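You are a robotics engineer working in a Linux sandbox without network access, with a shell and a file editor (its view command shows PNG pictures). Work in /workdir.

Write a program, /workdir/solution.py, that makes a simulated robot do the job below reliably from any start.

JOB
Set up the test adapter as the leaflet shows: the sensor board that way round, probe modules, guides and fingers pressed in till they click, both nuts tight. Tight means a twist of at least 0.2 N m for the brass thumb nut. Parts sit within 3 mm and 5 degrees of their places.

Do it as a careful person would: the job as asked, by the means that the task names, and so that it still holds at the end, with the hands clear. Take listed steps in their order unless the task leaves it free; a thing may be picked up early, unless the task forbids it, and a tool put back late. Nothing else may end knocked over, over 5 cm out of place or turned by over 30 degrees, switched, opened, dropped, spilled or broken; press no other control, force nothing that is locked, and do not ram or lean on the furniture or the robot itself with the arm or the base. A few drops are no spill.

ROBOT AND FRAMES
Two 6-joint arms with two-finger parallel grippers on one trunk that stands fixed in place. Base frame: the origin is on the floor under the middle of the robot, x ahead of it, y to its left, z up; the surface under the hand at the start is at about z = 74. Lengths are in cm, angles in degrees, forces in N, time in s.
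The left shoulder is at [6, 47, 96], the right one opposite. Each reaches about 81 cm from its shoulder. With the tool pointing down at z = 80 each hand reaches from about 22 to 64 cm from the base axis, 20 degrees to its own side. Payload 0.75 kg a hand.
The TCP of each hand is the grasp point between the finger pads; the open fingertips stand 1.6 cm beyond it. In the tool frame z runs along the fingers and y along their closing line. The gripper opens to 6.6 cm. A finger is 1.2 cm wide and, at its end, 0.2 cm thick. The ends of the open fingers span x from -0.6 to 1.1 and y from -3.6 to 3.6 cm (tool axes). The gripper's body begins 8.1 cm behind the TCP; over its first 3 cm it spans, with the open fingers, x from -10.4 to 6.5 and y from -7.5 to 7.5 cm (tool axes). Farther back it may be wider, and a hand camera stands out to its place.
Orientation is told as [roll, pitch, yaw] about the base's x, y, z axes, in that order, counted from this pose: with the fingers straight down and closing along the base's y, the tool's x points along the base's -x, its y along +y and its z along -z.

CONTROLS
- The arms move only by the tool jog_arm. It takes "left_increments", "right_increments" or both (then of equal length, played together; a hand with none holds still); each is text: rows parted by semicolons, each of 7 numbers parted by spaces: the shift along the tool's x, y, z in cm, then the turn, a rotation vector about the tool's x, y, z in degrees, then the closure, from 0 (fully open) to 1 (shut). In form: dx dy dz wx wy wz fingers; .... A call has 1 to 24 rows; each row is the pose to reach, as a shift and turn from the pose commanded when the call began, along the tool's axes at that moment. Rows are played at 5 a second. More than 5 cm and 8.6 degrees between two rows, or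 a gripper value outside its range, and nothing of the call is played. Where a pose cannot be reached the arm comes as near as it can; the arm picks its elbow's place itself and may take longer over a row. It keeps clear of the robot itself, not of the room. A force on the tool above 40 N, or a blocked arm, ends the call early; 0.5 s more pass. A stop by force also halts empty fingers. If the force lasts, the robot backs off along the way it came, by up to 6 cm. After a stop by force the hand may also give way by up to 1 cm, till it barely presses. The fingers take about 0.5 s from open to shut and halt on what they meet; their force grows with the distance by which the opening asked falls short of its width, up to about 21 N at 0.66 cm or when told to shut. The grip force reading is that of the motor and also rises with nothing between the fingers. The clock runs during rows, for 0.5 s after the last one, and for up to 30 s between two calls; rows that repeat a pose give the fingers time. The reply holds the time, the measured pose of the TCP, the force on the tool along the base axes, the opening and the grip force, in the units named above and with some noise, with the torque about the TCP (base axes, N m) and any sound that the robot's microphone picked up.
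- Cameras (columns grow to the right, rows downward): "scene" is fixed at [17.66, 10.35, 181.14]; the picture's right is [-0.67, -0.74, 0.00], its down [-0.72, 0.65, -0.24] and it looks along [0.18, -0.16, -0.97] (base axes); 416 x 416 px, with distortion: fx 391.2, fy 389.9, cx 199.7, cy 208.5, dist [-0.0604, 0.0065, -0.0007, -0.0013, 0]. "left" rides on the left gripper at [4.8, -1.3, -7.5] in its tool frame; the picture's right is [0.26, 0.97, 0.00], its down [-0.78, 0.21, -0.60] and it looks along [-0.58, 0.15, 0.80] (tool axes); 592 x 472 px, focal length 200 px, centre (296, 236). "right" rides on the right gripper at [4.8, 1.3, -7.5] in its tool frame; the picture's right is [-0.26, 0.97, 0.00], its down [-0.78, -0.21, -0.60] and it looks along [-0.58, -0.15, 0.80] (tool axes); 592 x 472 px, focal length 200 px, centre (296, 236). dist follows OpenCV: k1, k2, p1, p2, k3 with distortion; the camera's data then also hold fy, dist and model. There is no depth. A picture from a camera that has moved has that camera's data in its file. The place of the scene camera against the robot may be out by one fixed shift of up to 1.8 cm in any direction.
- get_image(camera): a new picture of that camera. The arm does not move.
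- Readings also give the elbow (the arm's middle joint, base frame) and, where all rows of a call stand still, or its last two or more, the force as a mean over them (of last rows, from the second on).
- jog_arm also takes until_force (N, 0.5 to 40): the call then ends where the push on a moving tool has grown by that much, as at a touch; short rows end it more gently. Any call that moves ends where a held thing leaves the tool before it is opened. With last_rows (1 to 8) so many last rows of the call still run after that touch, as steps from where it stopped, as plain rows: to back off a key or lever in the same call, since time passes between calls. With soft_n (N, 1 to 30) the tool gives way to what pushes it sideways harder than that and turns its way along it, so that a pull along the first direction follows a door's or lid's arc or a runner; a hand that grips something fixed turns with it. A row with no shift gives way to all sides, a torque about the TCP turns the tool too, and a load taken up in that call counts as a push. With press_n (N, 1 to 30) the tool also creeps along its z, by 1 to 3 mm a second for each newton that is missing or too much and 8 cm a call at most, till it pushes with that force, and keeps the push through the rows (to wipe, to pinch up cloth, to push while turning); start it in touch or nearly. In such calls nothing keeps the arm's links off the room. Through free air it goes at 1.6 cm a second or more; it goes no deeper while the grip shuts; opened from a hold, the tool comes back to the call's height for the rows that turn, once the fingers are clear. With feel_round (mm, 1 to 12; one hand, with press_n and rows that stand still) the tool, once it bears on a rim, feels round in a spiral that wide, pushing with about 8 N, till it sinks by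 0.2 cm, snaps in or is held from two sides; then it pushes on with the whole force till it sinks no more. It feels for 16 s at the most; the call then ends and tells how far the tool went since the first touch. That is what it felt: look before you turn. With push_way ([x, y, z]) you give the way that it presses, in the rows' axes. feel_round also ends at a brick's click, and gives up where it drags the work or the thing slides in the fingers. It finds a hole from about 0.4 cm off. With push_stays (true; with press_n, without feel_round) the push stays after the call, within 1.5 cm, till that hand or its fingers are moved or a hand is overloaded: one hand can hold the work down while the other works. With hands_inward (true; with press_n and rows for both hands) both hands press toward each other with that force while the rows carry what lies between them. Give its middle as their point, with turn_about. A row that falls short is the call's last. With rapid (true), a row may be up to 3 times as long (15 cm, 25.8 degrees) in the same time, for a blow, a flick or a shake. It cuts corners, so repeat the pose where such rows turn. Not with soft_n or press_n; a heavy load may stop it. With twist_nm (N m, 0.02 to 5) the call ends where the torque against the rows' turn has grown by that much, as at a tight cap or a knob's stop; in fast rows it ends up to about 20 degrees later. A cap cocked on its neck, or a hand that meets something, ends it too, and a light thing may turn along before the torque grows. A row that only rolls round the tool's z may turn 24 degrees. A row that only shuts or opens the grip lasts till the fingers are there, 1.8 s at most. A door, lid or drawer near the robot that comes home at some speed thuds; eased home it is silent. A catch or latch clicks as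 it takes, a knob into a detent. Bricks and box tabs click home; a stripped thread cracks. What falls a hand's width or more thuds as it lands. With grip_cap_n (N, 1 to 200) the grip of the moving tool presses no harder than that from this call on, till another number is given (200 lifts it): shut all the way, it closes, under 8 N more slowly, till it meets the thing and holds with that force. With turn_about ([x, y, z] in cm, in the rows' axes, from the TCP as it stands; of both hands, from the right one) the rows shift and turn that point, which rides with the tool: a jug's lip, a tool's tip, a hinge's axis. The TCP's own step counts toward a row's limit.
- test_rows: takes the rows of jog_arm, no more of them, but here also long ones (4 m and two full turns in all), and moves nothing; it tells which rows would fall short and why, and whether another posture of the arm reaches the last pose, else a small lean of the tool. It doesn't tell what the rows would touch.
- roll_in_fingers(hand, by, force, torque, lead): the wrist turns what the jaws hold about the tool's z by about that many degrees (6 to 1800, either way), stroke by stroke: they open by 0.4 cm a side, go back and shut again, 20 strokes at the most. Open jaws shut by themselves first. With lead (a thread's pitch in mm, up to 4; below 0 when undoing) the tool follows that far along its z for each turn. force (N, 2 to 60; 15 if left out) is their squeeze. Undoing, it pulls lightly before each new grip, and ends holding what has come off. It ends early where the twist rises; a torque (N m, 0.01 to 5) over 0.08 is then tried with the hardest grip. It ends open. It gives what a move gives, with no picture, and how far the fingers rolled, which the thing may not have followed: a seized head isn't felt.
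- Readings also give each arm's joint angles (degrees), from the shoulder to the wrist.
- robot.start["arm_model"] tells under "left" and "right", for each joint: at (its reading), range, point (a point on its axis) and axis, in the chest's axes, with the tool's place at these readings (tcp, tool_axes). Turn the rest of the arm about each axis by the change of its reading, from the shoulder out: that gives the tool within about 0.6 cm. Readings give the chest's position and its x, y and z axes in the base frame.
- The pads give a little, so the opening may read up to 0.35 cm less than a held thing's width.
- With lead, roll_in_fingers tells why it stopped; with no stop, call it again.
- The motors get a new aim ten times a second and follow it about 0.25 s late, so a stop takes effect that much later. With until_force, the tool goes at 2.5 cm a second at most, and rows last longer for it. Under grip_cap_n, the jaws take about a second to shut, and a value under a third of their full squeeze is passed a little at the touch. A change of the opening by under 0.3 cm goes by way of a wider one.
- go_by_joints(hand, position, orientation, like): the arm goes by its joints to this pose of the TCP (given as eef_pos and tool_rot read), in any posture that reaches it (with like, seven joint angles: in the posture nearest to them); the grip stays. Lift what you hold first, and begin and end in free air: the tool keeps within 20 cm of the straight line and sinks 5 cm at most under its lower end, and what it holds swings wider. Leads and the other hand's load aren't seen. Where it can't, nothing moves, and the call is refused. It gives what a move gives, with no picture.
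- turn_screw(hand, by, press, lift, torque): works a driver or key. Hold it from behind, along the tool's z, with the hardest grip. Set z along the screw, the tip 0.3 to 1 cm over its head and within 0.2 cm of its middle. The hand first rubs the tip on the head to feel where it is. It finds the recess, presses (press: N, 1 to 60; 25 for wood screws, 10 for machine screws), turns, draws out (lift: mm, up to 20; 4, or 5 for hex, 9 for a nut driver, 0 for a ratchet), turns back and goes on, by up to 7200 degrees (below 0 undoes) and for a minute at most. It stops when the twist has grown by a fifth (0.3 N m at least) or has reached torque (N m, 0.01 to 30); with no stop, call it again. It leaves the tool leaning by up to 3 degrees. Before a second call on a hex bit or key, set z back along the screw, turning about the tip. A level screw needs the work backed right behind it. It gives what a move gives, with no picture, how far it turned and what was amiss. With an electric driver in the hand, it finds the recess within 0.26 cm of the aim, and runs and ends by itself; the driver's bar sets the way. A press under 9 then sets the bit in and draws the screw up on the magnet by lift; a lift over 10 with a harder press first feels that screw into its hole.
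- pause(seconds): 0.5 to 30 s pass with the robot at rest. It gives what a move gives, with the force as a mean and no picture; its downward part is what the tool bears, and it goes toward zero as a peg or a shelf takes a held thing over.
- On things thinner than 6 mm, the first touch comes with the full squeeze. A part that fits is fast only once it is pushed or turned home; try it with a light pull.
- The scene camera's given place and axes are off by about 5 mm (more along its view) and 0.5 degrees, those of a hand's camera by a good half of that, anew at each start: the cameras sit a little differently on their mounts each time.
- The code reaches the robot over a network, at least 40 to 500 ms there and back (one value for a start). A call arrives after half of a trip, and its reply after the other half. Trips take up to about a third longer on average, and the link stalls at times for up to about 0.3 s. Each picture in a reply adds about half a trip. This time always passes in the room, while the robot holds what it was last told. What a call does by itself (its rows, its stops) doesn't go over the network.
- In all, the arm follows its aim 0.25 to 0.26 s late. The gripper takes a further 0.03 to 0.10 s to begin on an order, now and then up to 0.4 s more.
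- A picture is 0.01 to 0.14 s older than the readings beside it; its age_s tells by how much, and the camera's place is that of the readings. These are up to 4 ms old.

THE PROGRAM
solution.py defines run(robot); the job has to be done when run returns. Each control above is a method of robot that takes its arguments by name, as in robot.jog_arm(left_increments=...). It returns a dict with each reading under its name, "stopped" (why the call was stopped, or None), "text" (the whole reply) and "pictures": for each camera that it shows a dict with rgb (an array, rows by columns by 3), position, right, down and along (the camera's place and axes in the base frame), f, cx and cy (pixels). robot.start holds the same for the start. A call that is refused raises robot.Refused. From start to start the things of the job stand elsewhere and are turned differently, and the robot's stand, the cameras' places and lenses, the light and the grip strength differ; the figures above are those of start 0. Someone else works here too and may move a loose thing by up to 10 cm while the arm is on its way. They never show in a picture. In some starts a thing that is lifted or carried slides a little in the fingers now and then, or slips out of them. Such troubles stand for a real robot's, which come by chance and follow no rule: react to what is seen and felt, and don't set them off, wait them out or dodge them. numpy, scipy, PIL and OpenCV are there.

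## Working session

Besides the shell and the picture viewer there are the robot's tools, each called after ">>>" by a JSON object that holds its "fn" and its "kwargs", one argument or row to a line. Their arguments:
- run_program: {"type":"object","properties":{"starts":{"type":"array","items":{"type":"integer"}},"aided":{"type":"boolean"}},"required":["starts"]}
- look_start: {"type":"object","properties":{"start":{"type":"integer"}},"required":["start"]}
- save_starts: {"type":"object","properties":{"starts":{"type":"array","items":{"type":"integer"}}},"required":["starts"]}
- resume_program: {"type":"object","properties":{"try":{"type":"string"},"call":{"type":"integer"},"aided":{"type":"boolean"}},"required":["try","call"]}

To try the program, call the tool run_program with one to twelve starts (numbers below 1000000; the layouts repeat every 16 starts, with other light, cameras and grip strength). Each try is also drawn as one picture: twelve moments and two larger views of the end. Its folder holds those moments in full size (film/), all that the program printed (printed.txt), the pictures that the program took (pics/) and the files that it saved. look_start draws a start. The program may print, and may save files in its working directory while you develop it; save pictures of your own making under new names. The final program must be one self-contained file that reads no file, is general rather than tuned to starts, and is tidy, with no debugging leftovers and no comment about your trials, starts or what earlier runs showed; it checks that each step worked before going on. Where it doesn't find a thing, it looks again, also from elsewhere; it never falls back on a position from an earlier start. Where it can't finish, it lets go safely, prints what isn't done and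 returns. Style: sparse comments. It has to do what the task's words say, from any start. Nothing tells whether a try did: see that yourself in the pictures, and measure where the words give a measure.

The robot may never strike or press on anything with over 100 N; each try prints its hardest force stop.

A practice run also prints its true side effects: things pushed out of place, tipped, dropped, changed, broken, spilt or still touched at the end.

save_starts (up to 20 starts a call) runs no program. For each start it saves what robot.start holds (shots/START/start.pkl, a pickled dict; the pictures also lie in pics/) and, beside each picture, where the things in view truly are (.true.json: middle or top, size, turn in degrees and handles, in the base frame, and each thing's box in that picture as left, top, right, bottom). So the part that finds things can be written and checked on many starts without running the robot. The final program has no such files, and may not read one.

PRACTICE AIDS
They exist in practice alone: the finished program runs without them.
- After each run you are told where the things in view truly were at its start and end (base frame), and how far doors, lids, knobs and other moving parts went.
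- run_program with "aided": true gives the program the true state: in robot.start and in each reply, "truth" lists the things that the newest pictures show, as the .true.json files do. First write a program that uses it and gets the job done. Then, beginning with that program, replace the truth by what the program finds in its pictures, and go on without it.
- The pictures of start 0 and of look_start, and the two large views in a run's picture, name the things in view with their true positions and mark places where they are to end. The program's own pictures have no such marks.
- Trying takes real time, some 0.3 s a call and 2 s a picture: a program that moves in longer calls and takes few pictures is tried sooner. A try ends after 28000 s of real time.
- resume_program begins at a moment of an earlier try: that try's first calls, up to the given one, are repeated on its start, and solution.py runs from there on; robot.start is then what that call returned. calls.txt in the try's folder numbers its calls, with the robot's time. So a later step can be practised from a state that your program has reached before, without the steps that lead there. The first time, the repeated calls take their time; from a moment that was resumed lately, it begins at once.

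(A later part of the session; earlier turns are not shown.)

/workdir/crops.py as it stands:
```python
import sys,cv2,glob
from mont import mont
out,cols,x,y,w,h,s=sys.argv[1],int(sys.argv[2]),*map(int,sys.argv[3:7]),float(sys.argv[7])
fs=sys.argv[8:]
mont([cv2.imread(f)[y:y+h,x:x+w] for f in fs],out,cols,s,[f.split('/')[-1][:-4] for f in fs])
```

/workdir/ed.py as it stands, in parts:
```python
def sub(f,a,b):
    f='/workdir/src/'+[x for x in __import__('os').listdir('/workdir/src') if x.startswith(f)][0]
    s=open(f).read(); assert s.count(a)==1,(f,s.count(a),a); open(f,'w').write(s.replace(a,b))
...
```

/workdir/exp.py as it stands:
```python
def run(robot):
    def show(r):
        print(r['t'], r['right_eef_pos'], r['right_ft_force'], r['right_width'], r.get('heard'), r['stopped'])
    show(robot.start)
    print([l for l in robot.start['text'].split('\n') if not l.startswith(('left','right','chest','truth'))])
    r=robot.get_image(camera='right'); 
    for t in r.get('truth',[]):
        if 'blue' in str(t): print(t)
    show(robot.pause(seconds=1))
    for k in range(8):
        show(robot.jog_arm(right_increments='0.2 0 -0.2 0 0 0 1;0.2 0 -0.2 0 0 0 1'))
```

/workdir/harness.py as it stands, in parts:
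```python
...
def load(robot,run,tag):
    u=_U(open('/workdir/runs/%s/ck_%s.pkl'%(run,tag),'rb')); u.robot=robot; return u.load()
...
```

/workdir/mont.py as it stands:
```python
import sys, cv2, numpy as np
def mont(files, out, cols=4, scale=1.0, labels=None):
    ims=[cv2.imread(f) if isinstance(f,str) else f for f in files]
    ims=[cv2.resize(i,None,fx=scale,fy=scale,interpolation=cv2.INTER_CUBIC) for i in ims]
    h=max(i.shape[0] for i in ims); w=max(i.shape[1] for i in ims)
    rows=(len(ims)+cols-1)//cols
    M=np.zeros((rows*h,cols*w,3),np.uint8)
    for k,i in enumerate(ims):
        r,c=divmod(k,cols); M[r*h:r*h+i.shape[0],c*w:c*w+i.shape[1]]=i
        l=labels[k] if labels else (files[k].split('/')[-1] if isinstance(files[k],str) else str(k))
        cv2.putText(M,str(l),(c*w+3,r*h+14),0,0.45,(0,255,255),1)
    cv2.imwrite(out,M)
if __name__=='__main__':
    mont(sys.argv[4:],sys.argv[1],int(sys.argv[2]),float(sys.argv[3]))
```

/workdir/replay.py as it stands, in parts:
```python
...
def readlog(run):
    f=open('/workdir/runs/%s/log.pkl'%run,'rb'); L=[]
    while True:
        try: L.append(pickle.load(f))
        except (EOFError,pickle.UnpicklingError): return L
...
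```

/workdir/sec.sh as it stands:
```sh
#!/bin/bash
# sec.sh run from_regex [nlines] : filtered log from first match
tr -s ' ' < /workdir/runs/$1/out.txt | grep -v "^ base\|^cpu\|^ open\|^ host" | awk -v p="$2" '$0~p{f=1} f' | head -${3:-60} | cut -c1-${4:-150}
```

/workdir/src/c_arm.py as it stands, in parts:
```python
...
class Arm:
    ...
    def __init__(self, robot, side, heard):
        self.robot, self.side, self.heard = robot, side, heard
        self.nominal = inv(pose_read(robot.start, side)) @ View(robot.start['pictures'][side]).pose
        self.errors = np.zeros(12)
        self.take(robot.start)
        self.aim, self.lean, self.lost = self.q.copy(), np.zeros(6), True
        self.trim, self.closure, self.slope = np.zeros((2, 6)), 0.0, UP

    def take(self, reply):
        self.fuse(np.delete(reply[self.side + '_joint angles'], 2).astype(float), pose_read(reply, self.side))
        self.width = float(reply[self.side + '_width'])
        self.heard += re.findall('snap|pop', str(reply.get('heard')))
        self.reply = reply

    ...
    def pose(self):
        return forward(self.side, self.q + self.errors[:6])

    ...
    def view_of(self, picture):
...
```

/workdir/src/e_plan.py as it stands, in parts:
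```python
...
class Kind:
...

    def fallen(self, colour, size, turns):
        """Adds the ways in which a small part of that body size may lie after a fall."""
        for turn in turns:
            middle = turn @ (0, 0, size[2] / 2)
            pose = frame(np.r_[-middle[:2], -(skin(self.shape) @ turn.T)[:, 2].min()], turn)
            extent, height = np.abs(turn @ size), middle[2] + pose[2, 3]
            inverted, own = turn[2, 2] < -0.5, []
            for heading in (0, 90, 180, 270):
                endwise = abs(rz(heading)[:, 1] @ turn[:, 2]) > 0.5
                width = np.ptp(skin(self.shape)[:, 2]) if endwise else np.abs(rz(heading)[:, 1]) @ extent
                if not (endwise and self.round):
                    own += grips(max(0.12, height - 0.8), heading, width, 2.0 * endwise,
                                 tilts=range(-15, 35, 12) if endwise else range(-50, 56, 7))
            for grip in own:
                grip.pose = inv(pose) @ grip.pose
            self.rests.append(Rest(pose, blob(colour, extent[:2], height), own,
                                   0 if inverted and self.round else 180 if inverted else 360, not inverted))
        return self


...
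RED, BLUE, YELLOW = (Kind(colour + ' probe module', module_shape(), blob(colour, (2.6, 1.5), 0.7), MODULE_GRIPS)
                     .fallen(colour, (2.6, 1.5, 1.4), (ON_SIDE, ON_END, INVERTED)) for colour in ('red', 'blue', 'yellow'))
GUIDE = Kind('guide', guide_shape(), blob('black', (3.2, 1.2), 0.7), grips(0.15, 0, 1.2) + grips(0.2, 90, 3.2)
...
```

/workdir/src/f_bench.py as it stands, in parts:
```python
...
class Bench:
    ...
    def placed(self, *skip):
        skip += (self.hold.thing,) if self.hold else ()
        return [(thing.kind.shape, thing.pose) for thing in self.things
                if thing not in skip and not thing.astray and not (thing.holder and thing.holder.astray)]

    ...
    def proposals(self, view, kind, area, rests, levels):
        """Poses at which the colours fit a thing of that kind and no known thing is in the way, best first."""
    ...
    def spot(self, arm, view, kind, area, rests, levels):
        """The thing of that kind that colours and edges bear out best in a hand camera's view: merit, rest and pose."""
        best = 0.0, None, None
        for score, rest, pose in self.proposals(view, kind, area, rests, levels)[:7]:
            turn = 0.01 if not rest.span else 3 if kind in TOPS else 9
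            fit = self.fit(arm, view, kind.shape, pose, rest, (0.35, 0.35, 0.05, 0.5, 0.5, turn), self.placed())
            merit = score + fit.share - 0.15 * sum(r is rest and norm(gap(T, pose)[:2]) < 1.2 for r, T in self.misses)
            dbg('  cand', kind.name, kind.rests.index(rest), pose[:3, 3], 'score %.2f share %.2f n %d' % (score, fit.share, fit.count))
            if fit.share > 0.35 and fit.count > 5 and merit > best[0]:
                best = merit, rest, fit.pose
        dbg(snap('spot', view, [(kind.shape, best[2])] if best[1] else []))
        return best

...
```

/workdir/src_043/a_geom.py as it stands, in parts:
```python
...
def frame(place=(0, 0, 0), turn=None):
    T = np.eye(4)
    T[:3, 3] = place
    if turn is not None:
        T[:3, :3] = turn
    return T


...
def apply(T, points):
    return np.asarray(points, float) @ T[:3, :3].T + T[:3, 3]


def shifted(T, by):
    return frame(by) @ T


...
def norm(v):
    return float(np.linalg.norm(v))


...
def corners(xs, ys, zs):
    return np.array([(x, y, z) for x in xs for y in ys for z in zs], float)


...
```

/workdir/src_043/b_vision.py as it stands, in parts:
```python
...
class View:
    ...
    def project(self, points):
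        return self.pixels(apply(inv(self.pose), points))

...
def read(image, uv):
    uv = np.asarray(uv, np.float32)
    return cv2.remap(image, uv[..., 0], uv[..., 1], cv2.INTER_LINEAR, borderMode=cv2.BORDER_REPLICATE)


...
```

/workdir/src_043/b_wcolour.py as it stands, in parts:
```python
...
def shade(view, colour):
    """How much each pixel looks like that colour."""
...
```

View /workdir/v/a.png

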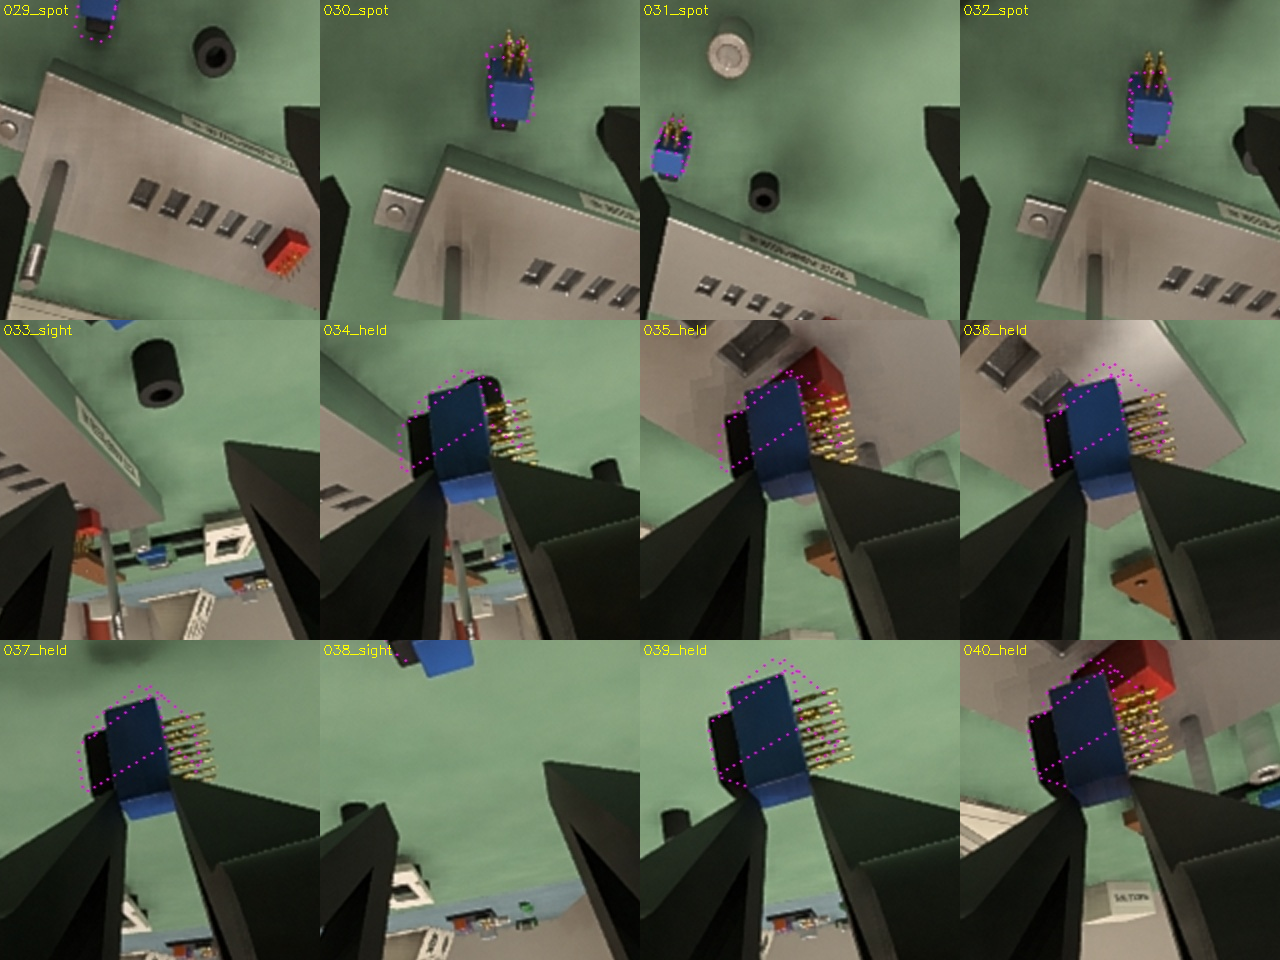

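```bash
cd /workdir && python3 - <<'E'
import glob,re,collections,numpy as np
H=collections.defaultdict(list);S=collections.defaultdict(list)
for f in glob.glob('runs/04[13]_*/out.txt'):
    if '043_start20' in f: continue
    kind=None;first=False
    for l in open(f):
        m=re.match(r'===== (.*?) \[',l)
        if m: kind=m.group(1)
        if l.startswith('grip '): first=True
        m=re.match(r'\s+held (\S+) (\S+) n (\d+)',l)
        if m and first: H[kind].append((float(m.group(2)),int(m.group(3)))); first=False
        m=re.match(r'sight (.*) share (\S+) n (\d+) tint (\S+)',l)
        if m: S[m.group(1)].append((float(m.group(2)),float(m.group(4))))
for k in H:
    a=np.array(H[k]); s=np.array(S[k]); print('%-20s held n=%d low %s med %.2f | sight low %s tint low %s'%(k,len(a),np.sort(a[:,0])[:4],np.median(a[:,0]),np.sort(s[:,0])[:3],np.sort(s[:,1])[:3]))
E
grep -h "^grip " runs/04[13]_*/out.txt | awk '{printf "%s %.2f\n",$4,$2-$4}' | sort -n | awk '{if(!($1 in lo)){lo[$1]=$2;hi[$1]=$2}; if($2<lo[$1])lo[$1]=$2; if($2>hi[$1])hi[$1]=$2; n[$1]++} END{for(k in lo) print k,n[k],lo[k],hi[k]}' | sort -n
```

```text
red probe module     held n=24 low [0.77 0.78 0.79 0.79] med 0.83 | sight low [0.75 0.76 0.76] tint low [0.7  0.72 0.74]
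blue probe module    held n=24 low [0.73 0.75 0.76 0.77] med 0.82 | sight low [0.7  0.75 0.78] tint low [0.59 0.61 0.65]
yellow probe module  held n=26 low [0.73 0.76 0.79 0.81] med 0.85 | sight low [0.66 0.68 0.75] tint low [0.67 1.   1.  ]
short sleeve         held n=24 low [0.68 0.71 0.75 0.77] med 0.85 | sight low [0.87 0.88 0.88] tint low [0.86 0.91 0.94]
carrier              held n=11 low [0.72 0.73 0.74 0.74] med 0.74 | sight low [0.69 0.74 0.75] tint low [0.93 0.94 0.94]
guide                held n=35 low [0.38 0.43 0.44 0.5 ] med 0.61 | sight low [0.64 0.72 0.73] tint low [0.93 0.98 0.99]
sensor board         held n=11 low [0.59 0.61 0.63 0.64] med 0.74 | sight low [0.73 0.75 0.76] tint low [0.67 0.69 0.7 ]
tall sleeve          held n=22 low [0.54 0.54 0.58 0.58] med 0.73 | sight low [0.01 0.32 0.32] tint low [0.  0.4 0.4]
bar                  held n=20 low [0.47 0.58 0.67 0.69] med 0.75 | sight low [0.72 0.73 0.8 ] tint low [0.67 0.68 0.83]
nut                  held n=25 low [0.69 0.76 0.77 0.8 ] med 0.85 | sight low [0.39 0.62 0.67] tint low [0.79 0.86 0.9 ]
white finger         held n=20 low [0.55 0.61 0.61 0.63] med 0.72 | sight low [0.58 0.7  0.71] tint low [0.7  0.82 0.91]
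orange finger        held n=10 low [0.64 0.65 0.71 0.71] med 0.74 | sight low [0.75 0.82 0.82] tint low [0.94 0.94 0.95]
0.60 49 -0.60 -0.08
1.20 8 -0.14 -0.08
1.60 30 -0.19 -0.10
1.70 29 -0.42 -0.11
1.75 1 -0.16 -0.16
1.76 48 -1.76 -0.06
2.50 25 -0.20 0.00
2.60 2 -0.10 -0.09
3.02 1 -3.02 -3.02
3.20 9 -0.14 -0.09
3.39 18 -0.15 -0.09
3.46 1 -3.46 -3.46
3.60 12 -0.09 -0.01
3.70 8 -0.16 -0.07
3.84 11 -0.17 -0.10
5.04 11 -0.14 -0.09
```

```bash
cd /workdir && cat > e11.py <<'E'
from ed import *
s=open('src/b_wcolour.py').read()
s+='''

def solids(shape):
    """The corners of each solid of a shape."""
    circle = np.array([rz(angle)[:2, 0] for angle in range(0, 360, 30)])
    return [corners(*box.T) for box in shape.boxes] + [
        np.vstack([np.c_[(x, y) + r * circle, np.full(12, z)] for z in (z0, z1)]) for x, y, z0, z1, r in shape.drums]


def cover(view, paint, pose, reach):
    """Slides a thing's painted outline over the picture, by up to reach; returns the best match and the pose there.

    The paint lists the solids with their colours; a solid without one may look like anything.
    """
    height = apply(inv(pose), view.pose[:3, 3])[2]
    uv = view.project(pose[:3, 3] + np.eye(3) * [1, 1, 0])
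    per_cm = (uv[:2] - uv[2]).T
    rim_px, reach_px = (int(cm * np.linalg.norm(per_cm, 2)) + 1 for cm in (0.5, reach))
    outlines = [view.project(apply(pose, points)) for _, points in paint]
    low = np.vstack(outlines).min(0).astype(int) - rim_px
    size = np.vstack(outlines).max(0).astype(int) + rim_px + 2 - low
    if size.max() > 400:
        return 0.0, pose
    labels, colours = np.zeros(size[::-1], np.uint8), list(dict.fromkeys(colour for colour, _ in paint))
    for k in sorted(range(len(paint)), key=lambda k: -abs(paint[k][1][:, 2].mean() - height)):
        hull = cv2.convexHull(np.rint((outlines[k] - low) * 8).astype(np.int32))
        cv2.fillConvexPoly(labels, hull, 1 + colours.index(paint[k][0]), shift=3)
    around = cv2.dilate(labels, cv2.getStructuringElement(cv2.MORPH_ELLIPSE, (2 * rim_px + 1,) * 2)) > 0
    window = np.dstack(np.meshgrid(*(np.arange(a - reach_px, a + n + reach_px) for a, n in zip(low, size))))
    vague, total = labels == 1 + (colours + [None]).index(None), 0.0
    for k, colour in enumerate(colours):
        if colour:
            template = np.where(labels == k + 1, 1.0, -0.7 * (around & ~vague)).astype(np.float32)
            total = total + cv2.matchTemplate(read(shade(view, colour), window), template, cv2.TM_CCORR)
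    _, best, _, at = cv2.minMaxLoc(total)
    return best / max(((labels > 0) & ~vague).sum(), 1), shifted(pose, np.r_[np.linalg.solve(per_cm, np.subtract(at, reach_px)), 0])
'''
open('src/b_wcolour.py','w').write(s)
sub('e_plan','''    def fallen(self, colour, size, turns):
        """Adds the ways in which a small part of that body size may lie after a fall."""
''','''    def fallen(self, colour, size, turns, details=None):
        """Adds the ways in which a small part of that body size may lie after a fall; details colour its other solids."""
        self.paint = list(zip((colour,) + (details or 2 * (colour,)), solids(self.shape)))
''')
sub('e_plan','''                     .fallen(colour, (2.6, 1.5, 1.4), (ON_SIDE, ON_END, INVERTED)) for colour in ('red', 'blue', 'yellow'))''',
'''                     .fallen(colour, (2.6, 1.5, 1.4), (ON_SIDE, ON_END, INVERTED), ('black', None))
                     for colour in ('red', 'blue', 'yellow'))''')
E
python3 e11.py && cat > t49.py <<'E'
exec(open('dev.py').read())
import time
L=replay.readlog('043_start20'); job,seats=load(None,'043_start20','s0'); arm=job.arms[1]
ims=[]
for n,(name,kw,r) in enumerate(L[:200]):
    if 'right_width' in r: arm.take(r)
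    if name=='get_image' and kw['camera']=='right' and 68<n<90:
        v=arm.view_of(r['pictures']['right']); kind=BLUE
        area=((50.2,-14.3),(2.5,2.5))
        P=job.proposals(v,kind,area,kind.rests,[(TABLE,area,None)])
        if not P: continue
        _,rest0,pose0=P[0]; c=kind.paint[0][1].mean(0); eye=v.pose[:3,3]; ray=apply(pose0,c)-eye
        t0=time.time(); out=[]
        for rest in kind.rests:
            for yaw in range(0,max(rest.span,1),15):
                T=frame((0,0,TABLE),rz(yaw))@rest.pose; at=apply(T,c); T=shifted(T,eye+ray*(at[2]-eye[2])/ray[2]-at)
                s,T=cover(v,kind.paint,T,0.9); out.append((s,kind.rests.index(rest),yaw,T))
        out.sort(key=lambda o:-o[0]); print(n,'t %.2f'%(time.time()-t0))
        best={}
        for o in out: best.setdefault(o[1],o)
        for s,k,yaw,T in out[:3]+[o for o in best.values() if o[1]!=out[0][1]]:
            f=job.fit(arm,v,kind.shape,T,kind.rests[k],(.15,.15,.05,.5,.5,7),job.placed())
            print('   ',k,yaw,'%.2f'%s,'share %.2f n %d'%(f.share,f.count),'after %.2f'%cover(v,kind.paint,f.pose,0)[0],f.pose[:3,3])
E
python3 t49.py
```

```text
76 t 0.10
    2 195 0.66 share 0.80 n 16 after 0.66 [ 50.67 -14.04  75.29]
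    2 210 0.59 share 0.62 n 12 after 0.63 [ 50.67 -13.99  75.3 ]
    2 180 0.56 share 0.62 n 13 after 0.60 [ 50.74 -14.21  75.3 ]
    1 285 0.45 share 0.37 n 9 after 0.45 [ 50.91 -13.95  74.75]
    0 105 0.21 share 0.44 n 7 after 0.22 [ 50.24 -14.82  74.67]
    3 90 0.03 share 0.19 n 6 after 0.05 [ 51.2  -14.28  76.5 ]
79 t 0.10
    2 195 0.70 share 0.84 n 23 after 0.69 [ 50.62 -14.    75.29]
    2 210 0.62 share 0.76 n 21 after 0.67 [ 50.59 -13.92  75.3 ]
    2 180 0.61 share 0.75 n 21 after 0.68 [ 50.63 -14.04  75.29]
    1 300 0.50 share 0.43 n 13 after 0.50 [ 51.16 -14.08  74.74]
    0 15 0.38 share 0.39 n 9 after 0.43 [ 50.65 -13.85  74.67]
    3 75 0.11 share 0.17 n 8 after 0.10 [ 50.49 -13.09  76.5 ]
82 t 0.07
    2 195 0.50 share 0.88 n 15 after 0.50 [ 50.71 -13.96  75.3 ]
    2 180 0.46 share 0.61 n 10 after 0.45 [ 50.7  -14.22  75.29]
    2 210 0.45 share 0.71 n 13 after 0.47 [ 50.71 -13.87  75.3 ]
    1 300 0.34 share 0.28 n 5 after 0.32 [ 51.15 -13.26  74.75]
    0 105 0.23 share 0.30 n 5 after 0.23 [ 51.01 -14.7   74.67]
    3 120 0.06 share 0.23 n 3 after 0.08 [ 51.17 -14.47  76.5 ]
85 t 0.09
    2 195 0.69 share 0.88 n 22 after 0.68 [ 50.66 -13.98  75.29]
    2 210 0.63 share 0.72 n 18 after 0.67 [ 50.63 -13.89  75.29]
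    2 180 0.60 share 0.75 n 20 after 0.65 [ 50.67 -14.02  75.29]
    1 285 0.48 share 0.48 n 14 after 0.48 [ 51.25 -14.1   74.74]
    0 90 0.38 share 0.30 n 7 after 0.38 [ 50.33 -13.24  74.67]
    3 75 0.12 share 0.18 n 8 after 0.14 [ 50.49 -13.1   76.5 ]
89 t 0.14
    2 195 0.49 share 0.85 n 38 after 0.43 [ 50.66 -13.97  75.26]
    2 285 0.48 share 0.69 n 27 after 0.40 [ 49.86 -13.56  75.31]
    2 270 0.47 share 0.56 n 20 after 0.41 [ 49.9  -13.54  75.3 ]
    1 15 0.42 share 0.30 n 11 after 0.30 [ 50.19 -12.53  74.69]
    3 90 0.37 share 0.31 n 17 after 0.32 [ 49.89 -12.23  76.48]
    0 105 0.29 share 0.43 n 15 after 0.24 [ 50.12 -11.89  74.68]
```

```bash
cd /workdir && grep -n "^sight" runs/04[13]_*/out.txt | tr -s ' ' | awk '{for(i=1;i<=NF;i++) if($i=="share" && $(i+1)<0.62) print}' | grep -v 043_start20 | cut -c1-170; tr -s ' ' < runs/043_start19/out.txt | grep -n "tall sleeve" | head -40 | cut -c1-140
```

```text
runs/041_start10/out.txt:744:sight nut share 0.39 n 18 tint 1.00 [ 1.01 -0.05 -0.58 -0.78 -2.27 -0.23] #141
runs/041_start11/out.txt:730:sight white finger share 0.58 n 101 tint 0.70 [-0.35 -0.14 0.04 0.05 0.02 -1.7 ] #130
runs/041_start14/out.txt:447:sight tall sleeve share 0.01 n 0 tint 0.00 [ 0.05 0.17 0. -0. -0. 0. ] #77
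runs/041_start2/out.txt:482:sight tall sleeve share 0.32 n 18 tint 1.00 [ 0.37 1.07 -0.01 0. 0. 0.01] #87
runs/041_start2/out.txt:484:sight tall sleeve share 0.38 n 21 tint 1.00 [ 0.05 0.14 -0. 0. -0. 0. ] #88
runs/043_start19/out.txt:483:sight tall sleeve share 0.33 n 17 tint 0.74 [ 1.72 0.23 0.01 -0. -0. -0.01] #84
runs/043_start19/out.txt:485:sight tall sleeve share 0.32 n 17 tint 0.50 [ 0.16 0.08 0. 0. -0. 0. ] #85
43: cand tall sleeve 0 [39.14 -6.2 74. ] score 1.00 share 0.71 n 19
44: cand tall sleeve 0 [50.85 -0.12 74. ] score 0.98 share 0.87 n 23
45: cand tall sleeve 0 [ 55.8 -16.57 74. ] score 0.84 share 0.52 n 10
57: cand tall sleeve 0 [39.14 -6.2 74. ] score 1.00 share 0.71 n 19
58: cand tall sleeve 0 [50.85 -0.12 74. ] score 0.98 share 0.87 n 23
59: cand tall sleeve 0 [ 55.8 -16.57 74. ] score 0.84 share 0.52 n 10
61: cand tall sleeve 0 [39.14 -6.2 74. ] score 1.00 share 0.71 n 19
62: cand tall sleeve 0 [50.85 -0.12 74. ] score 0.98 share 0.87 n 23
63: cand tall sleeve 0 [ 55.8 -16.57 74. ] score 0.84 share 0.52 n 10
65:found tall sleeve [50.72 -0.19 73.99] -0.0
70: cand tall sleeve 0 [39.14 -6.2 74. ] score 1.00 share 0.71 n 19
71: cand tall sleeve 0 [ 55.8 -16.57 74. ] score 0.84 share 0.52 n 10
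78: cand tall sleeve 0 [39.14 -6.2 74. ] score 1.00 share 0.71 n 19
79: cand tall sleeve 0 [ 55.8 -16.57 74. ] score 0.84 share 0.52 n 10
81: cand tall sleeve 0 [39.14 -6.2 74. ] score 1.00 share 0.71 n 19
82: cand tall sleeve 0 [ 55.8 -16.57 74. ] score 0.84 share 0.52 n 10
84:found tall sleeve [39.42 -6.05 73.99] 0.0
452:===== tall sleeve [ 0. -9.5 2.6] attempt 0 call 404
453:plan tall sleeve direct 0.63 ('right', 0, 15)
456:sight tall sleeve share 0.82 n 39 tint 0.98 [-0.01 0.1 -0. -0. -0. 0. ] #79
479:===== tall sleeve [0. 9.5 2.6] attempt 0 call 432
480:plan tall sleeve direct 0.84 ('left', 0, 31)
483:sight tall sleeve share 0.33 n 17 tint 0.74 [ 1.72 0.23 0.01 -0. -0. -0.01] #84
485:sight tall sleeve share 0.32 n 17 tint 0.50 [ 0.16 0.08 0. 0. -0. 0. ] #85
488:HALT the grip on the tall sleeve went wrong
489:===== tall sleeve [0. 9.5 2.6] attempt 1 call 444
491: cand tall sleeve 0 [48.35 7.33 74. ] score 1.00 share 0.63 n 16
492: cand tall sleeve 1 [53.95 7.5 77.08] score 0.81 share 0.74 n 23
493: cand tall sleeve 1 [60.4 -1.46 79.84] score 0.78 share 0.45 n 15
494: cand tall sleeve 0 [57.84 4.72 78.8 ] score 0.78 share 0.46 n 13
495: cand tall sleeve 1 [60.21 -4.62 79.84] score 0.77 share 0.47 n 7
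496: cand tall sleeve 1 [ 55.76 -10.9 79.68] score 0.77 share 0.26 n 2
497: cand tall sleeve 0 [58.15 -1.42 78.96] score 0.69 share 0.41 n 11
500: cand tall sleeve 0 [48.28 7.36 74. ] score 1.00 share 0.81 n 29
501: cand tall sleeve 1 [48.26 7.93 74.88] score 0.94 share 0.28 n 10
502: cand tall sleeve 1 [49.66 9.27 74.88] score 0.65 share 0.24 n 9
503: cand tall sleeve 1 [46.67 5.61 74.88] score 0.60 share 0.24 n 9
505:plan tall sleeve direct 0.85 ('left', 0, 31)
507:sight tall sleeve share 0.78 n 43 tint 0.97 [-0.05 -0. 0.01 0. -0. -0. ] #88
```

```bash
cd /workdir && python3 crops.py v/a.png 4 400 100 400 400 1 runs/041_start2/s/087* runs/041_start2/s/088* runs/043_start19/s/084* runs/041_start10/s/141*; tr -s ' ' < runs/041_start2/out.txt | sed -n 478,492p | cut -c1-140
```

```text
===== tall sleeve [0. 9.5 2.6] attempt 0 call 452
plan tall sleeve direct 1.03 ('left', 0, 31)
go right [ 24. -56. 100.] floor 86.0 least 1.00 wanted 0.90 23
go left [57.4 9.76 81.29] floor 81.0 least 1.00 wanted 0.90 24
sight tall sleeve share 0.32 n 18 tint 1.00 [ 0.37 1.07 -0.01 0. 0. 0.01] #87
go left [57.77 10.84 81.29] floor 0.0 least 1.00 wanted 0.90 3
sight tall sleeve share 0.38 n 21 tint 1.00 [ 0.05 0.14 -0. 0. -0. 0. ] #88
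 hover [-0.04 -0.07 1.75] slant 0.10 2.6
grip 0.00 of 1.76 [0.01 0. 0.05] [-0.05 0.14 -0.32 0.32 0.09 0.18]
HALT the grip on the tall sleeve went wrong
===== tall sleeve [0. 9.5 2.6] attempt 1 call 464
go left [56.11 13.52 87.99] floor 81.0 least 1.00 wanted 0.90 14
 cand tall sleeve 1 [57.1 9.23 74.88] score 0.96 share 0.50 n 15
 cand tall sleeve 0 [57.81 9.74 74. ] score 0.92 share 0.42 n 12
 cand tall sleeve 1 [54.9 7.83 77.08] score 0.90 share 0.40 n 10
```

View /workdir/v/a.png

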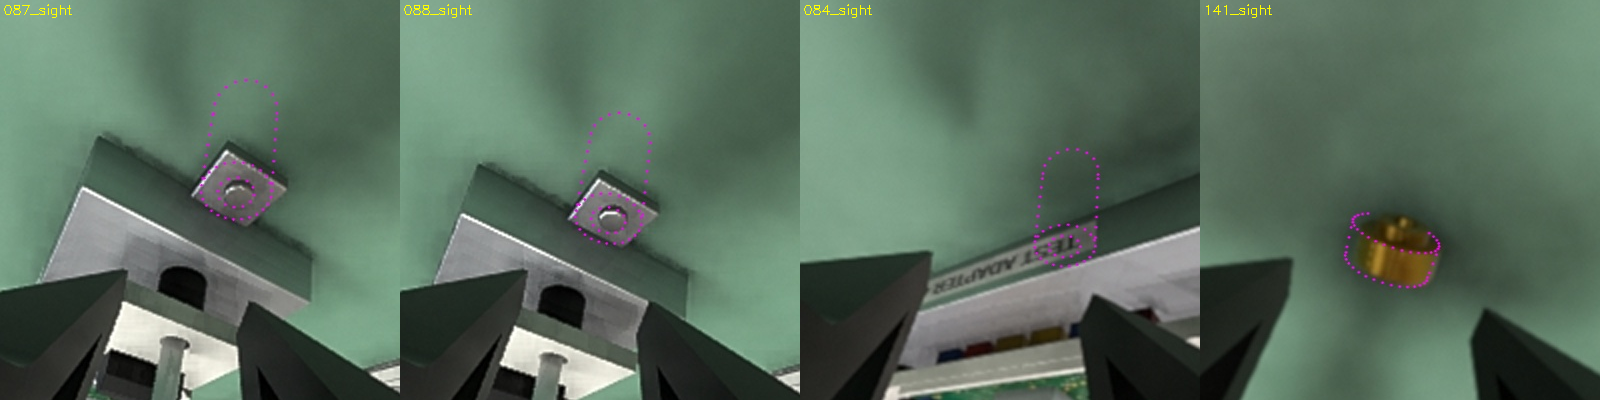

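```bash
cd /workdir && python3 - <<'E'
import glob,re,collections,numpy as np
H=collections.defaultdict(list)
for f in sorted(glob.glob('runs/0[34]*/out.txt')):
    if f<'runs/038': continue
    kind=None;wait=False
    for l in open(f):
        m=re.match(r'===== (.*?) \[',l)
        if m: kind=m.group(1).split()[-1] if 'module' in l else m.group(1); wait=False
        if 'heard: snap' in l: wait=True; continue
        if wait:
            w=l.split(); H[kind].append(' '.join(w[:3]) if w[0] in('bear','push') else w[0]); wait=False
for k in H: print(k,collections.Counter(H[k]).most_common())
E
./sec.sh 043_start19 "===== orange" 32 150;  ./sec.sh 043_start29 "===== orange" 32 150
```

```text
module [('bear 10 0', 43), ('bear 13 0', 30), ('bear 10 -5', 21), ('bear 13 5', 9), ('bear 7 0', 3), ('push 8 0', 1), ('bear 13 -4', 1), ('bear 16 7', 1), ('bear 4 0', 1)]
guide [('bear 4 0', 15), ('bear 7 0', 6), ('push 7 0', 2), ('push 4 0', 2)]
white finger [('bear 4 0', 10), ('bear 7 0', 9), ('bear 10 0', 3)]
orange finger [('bear 13 0', 5), ('bear 13 -4', 2), ('bear 10 -5', 1), ('bear 10 0', 1), ('bear 13 5', 1), ('bear 16 0', 1)]
secure guide [('touch', 1), ('bear 4 0', 1)]
===== orange finger [0. 0. 6.6] attempt 0 call 808
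plan orange finger direct 1.11 ('right', 0, 35)
go right [ 65.9 -30.73 84.64] floor 86.0 least 1.00 wanted 0.90 15
sight orange finger share 0.90 n 168 tint 0.94 [ 0.07 -0.06 0.01 0.01 -0.04 -0.46] #126
 hover [-0.04 -0.01 1.76] slant 0.06 3.3
grip 1.45 of 1.60 [ 0.02 -0.02 0.05 0.14 -0.21 0.25]
 held 0.78 0.78 n 33 [ 0.02 0.01 0.09 -0.02 0.01 0.01] 1.45 #127
go right [58.29 -4.5 89.52] floor 83.5 least 1.22 wanted 1.00 14
 held 0.77 0.77 n 32 [ 0.02 0.01 0.09 -0.02 0.34 0.02] 1.45 #128
 hover [ 0.02 -0.02 0.54] slant 0.00 2.6
land (0, 0) [ 0.05 -0.01 -0.47] 4.1 [ 0.09 0.03 -0.06]
 held 0.67 0.67 n 22 [ 0.01 0.01 0.09 -0.01 2.46 0.01] 1.45 #129
 seen [-0.02 -0.18 -0.46] lean 2.1
 lower 1.12 [ 0.01 -0.02 1.39 0.03 -0.23 -0.08] [10.0, 9.2, 1.2]
 lower 0.30 [ 0.09 0.06 0.8 0.49 -0.31 0.1 ] [-0.5, 1.0, 7.3]
 bear 4 0 [-0. -0. -0.05] [-0.8, -0.7, 7.8]
 bear 7 0 [ 0.01 -0.01 -0.18] [1.9, 1.1, 11.0]
 bear 10 0 [-0.04 -0.05 -0.58] [2.2, 0.1, 9.0]
 bear 10 -5 [-0.13 -0.12 -0.76] [4.1, 3.5, 8.7]
 << 830 jog_arm None heard: snap
 bear 13 0 [-0.13 -0.12 -0.8 ] [4.5, 3.6, 12.4]
 release 3.00 3.05
examine ['0.79', '0.79'] 21 tint 1.00 [-0.01 0.01 -0.02 0.08 -0.19 -0. ] ['snap'] #130
CHECKPOINT s18 call 834 t 1624.1
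===== white finger [ 0. -4.2 6.6] attempt 0 call 834
plan white finger direct 0.87 ('right', 0, 27)
go right [ 65.36 -26.31 84.62] floor 86.0 least 1.00 wanted 0.90 12
sight white finger share 0.86 n 154 tint 0.99 [-0.01 0.02 0.02 -0.01 -0.05 0.06] #131
 hover [0.02 0.08 1.89] slant 0.03 2.4
grip 1.46 of 1.60 [-0.11 -0.08 -0.31 -0.02 -0.06 -0.31]
 held 0.75 0.75 n 33 [-0.24 0.01 -0.16 -0.03 0.21 0.01] 1.46 #132
go right [58.32 -8.66 90.57] floor 86.0 least 1.62 wanted 1.00 12
===== orange finger [0. 0. 6.6] attempt 0 call 1034
plan orange finger direct 1.10 ('right', 0, 35)
go right [ 64.16 -32.39 84.54] floor 86.0 least 1.00 wanted 0.90 15
sight orange finger share 0.82 n 168 tint 0.98 [ 0.01 0.04 0.05 0.05 -0.02 -0.02] #134
 hover [-0.03 0.03 2.04] slant 0.07 2.9
grip 1.43 of 1.60 [ 0. -0.05 -0.14 0.16 -0.49 0.08]
 held 0.65 0.65 n 28 [-0.11 0.01 -0.12 -0.02 -0.38 0.02] 1.43 #135
go right [58.01 -4.27 89.26] floor 86.0 least 1.66 wanted 1.00 15
 held 0.79 0.79 n 37 [-0.16 0.02 -0.12 -0.03 2.33 0.02] 1.43 #136
 hover [ 0.22 -0.02 0.66] slant 0.00 2.1
 hover [-0.06 0.03 0.32] slant 0.00 2.2
land (0, 0) [ 0.03 0.11 -0.26] 1.5 [-0.03 -0.11 0.03]
 push 4 0 [-0.06 -0.02 -0.65] 3.5
 held 0.71 0.71 n 22 [-0.15 0.01 -0.13 -0.01 3.45 0.01] 1.43 #137
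 seen [-0.18 -0.06 -0.7 ] lean 1.2
 lower 0.30 [ 0.02 0.05 0.81 0.56 -0.35 0.13] [2.7, 2.0, 6.9]
 bear 4 0 [ 0.01 0.01 -0.07] [4.3, 3.5, 8.7]
 bear 7 0 [ 0.02 0. -0.1 ] [6.0, 4.6, 9.7]
 bear 10 0 [-0.07 -0.07 -0.44] [-1.7, -2.0, 9.7]
 bear 10 -5 [-0.1 -0.11 -0.49] [5.0, 3.1, 9.6]
 bear 13 0 [-0.09 -0.14 -0.59] [3.0, 1.8, 12.9]
 bear 13 5 [-0.1 -0.13 -0.64] [-1.2, -1.3, 10.4]
 bear 13 -4 [-0.1 -0.1 -0.66] [8.2, 6.8, 13.0]
 << 1061 jog_arm None heard: snap
 bear 16 0 [-0.12 -0.14 -0.78] [13.9, 11.5, 13.0]
 release 3.00 3.07
examine ['0.65', '0.64'] 17 tint 0.98 [-0. 0. -0.01 -0.2 -0.3 0. ] ['snap'] #138
CHECKPOINT s18 call 1065 t 1945.3
===== white finger [ 0. -4.2 6.6] attempt 0 call 1065
plan white finger direct 0.86 ('right', 0, 27)
go right [ 63.34 -27.92 84.58] floor 86.0 least 1.00 wanted 0.90 12
sight white finger share 0.80 n 150 tint 1.00 [-0.02 -0.03 -0.01 -0. -0.03 0.3 ] #139
```

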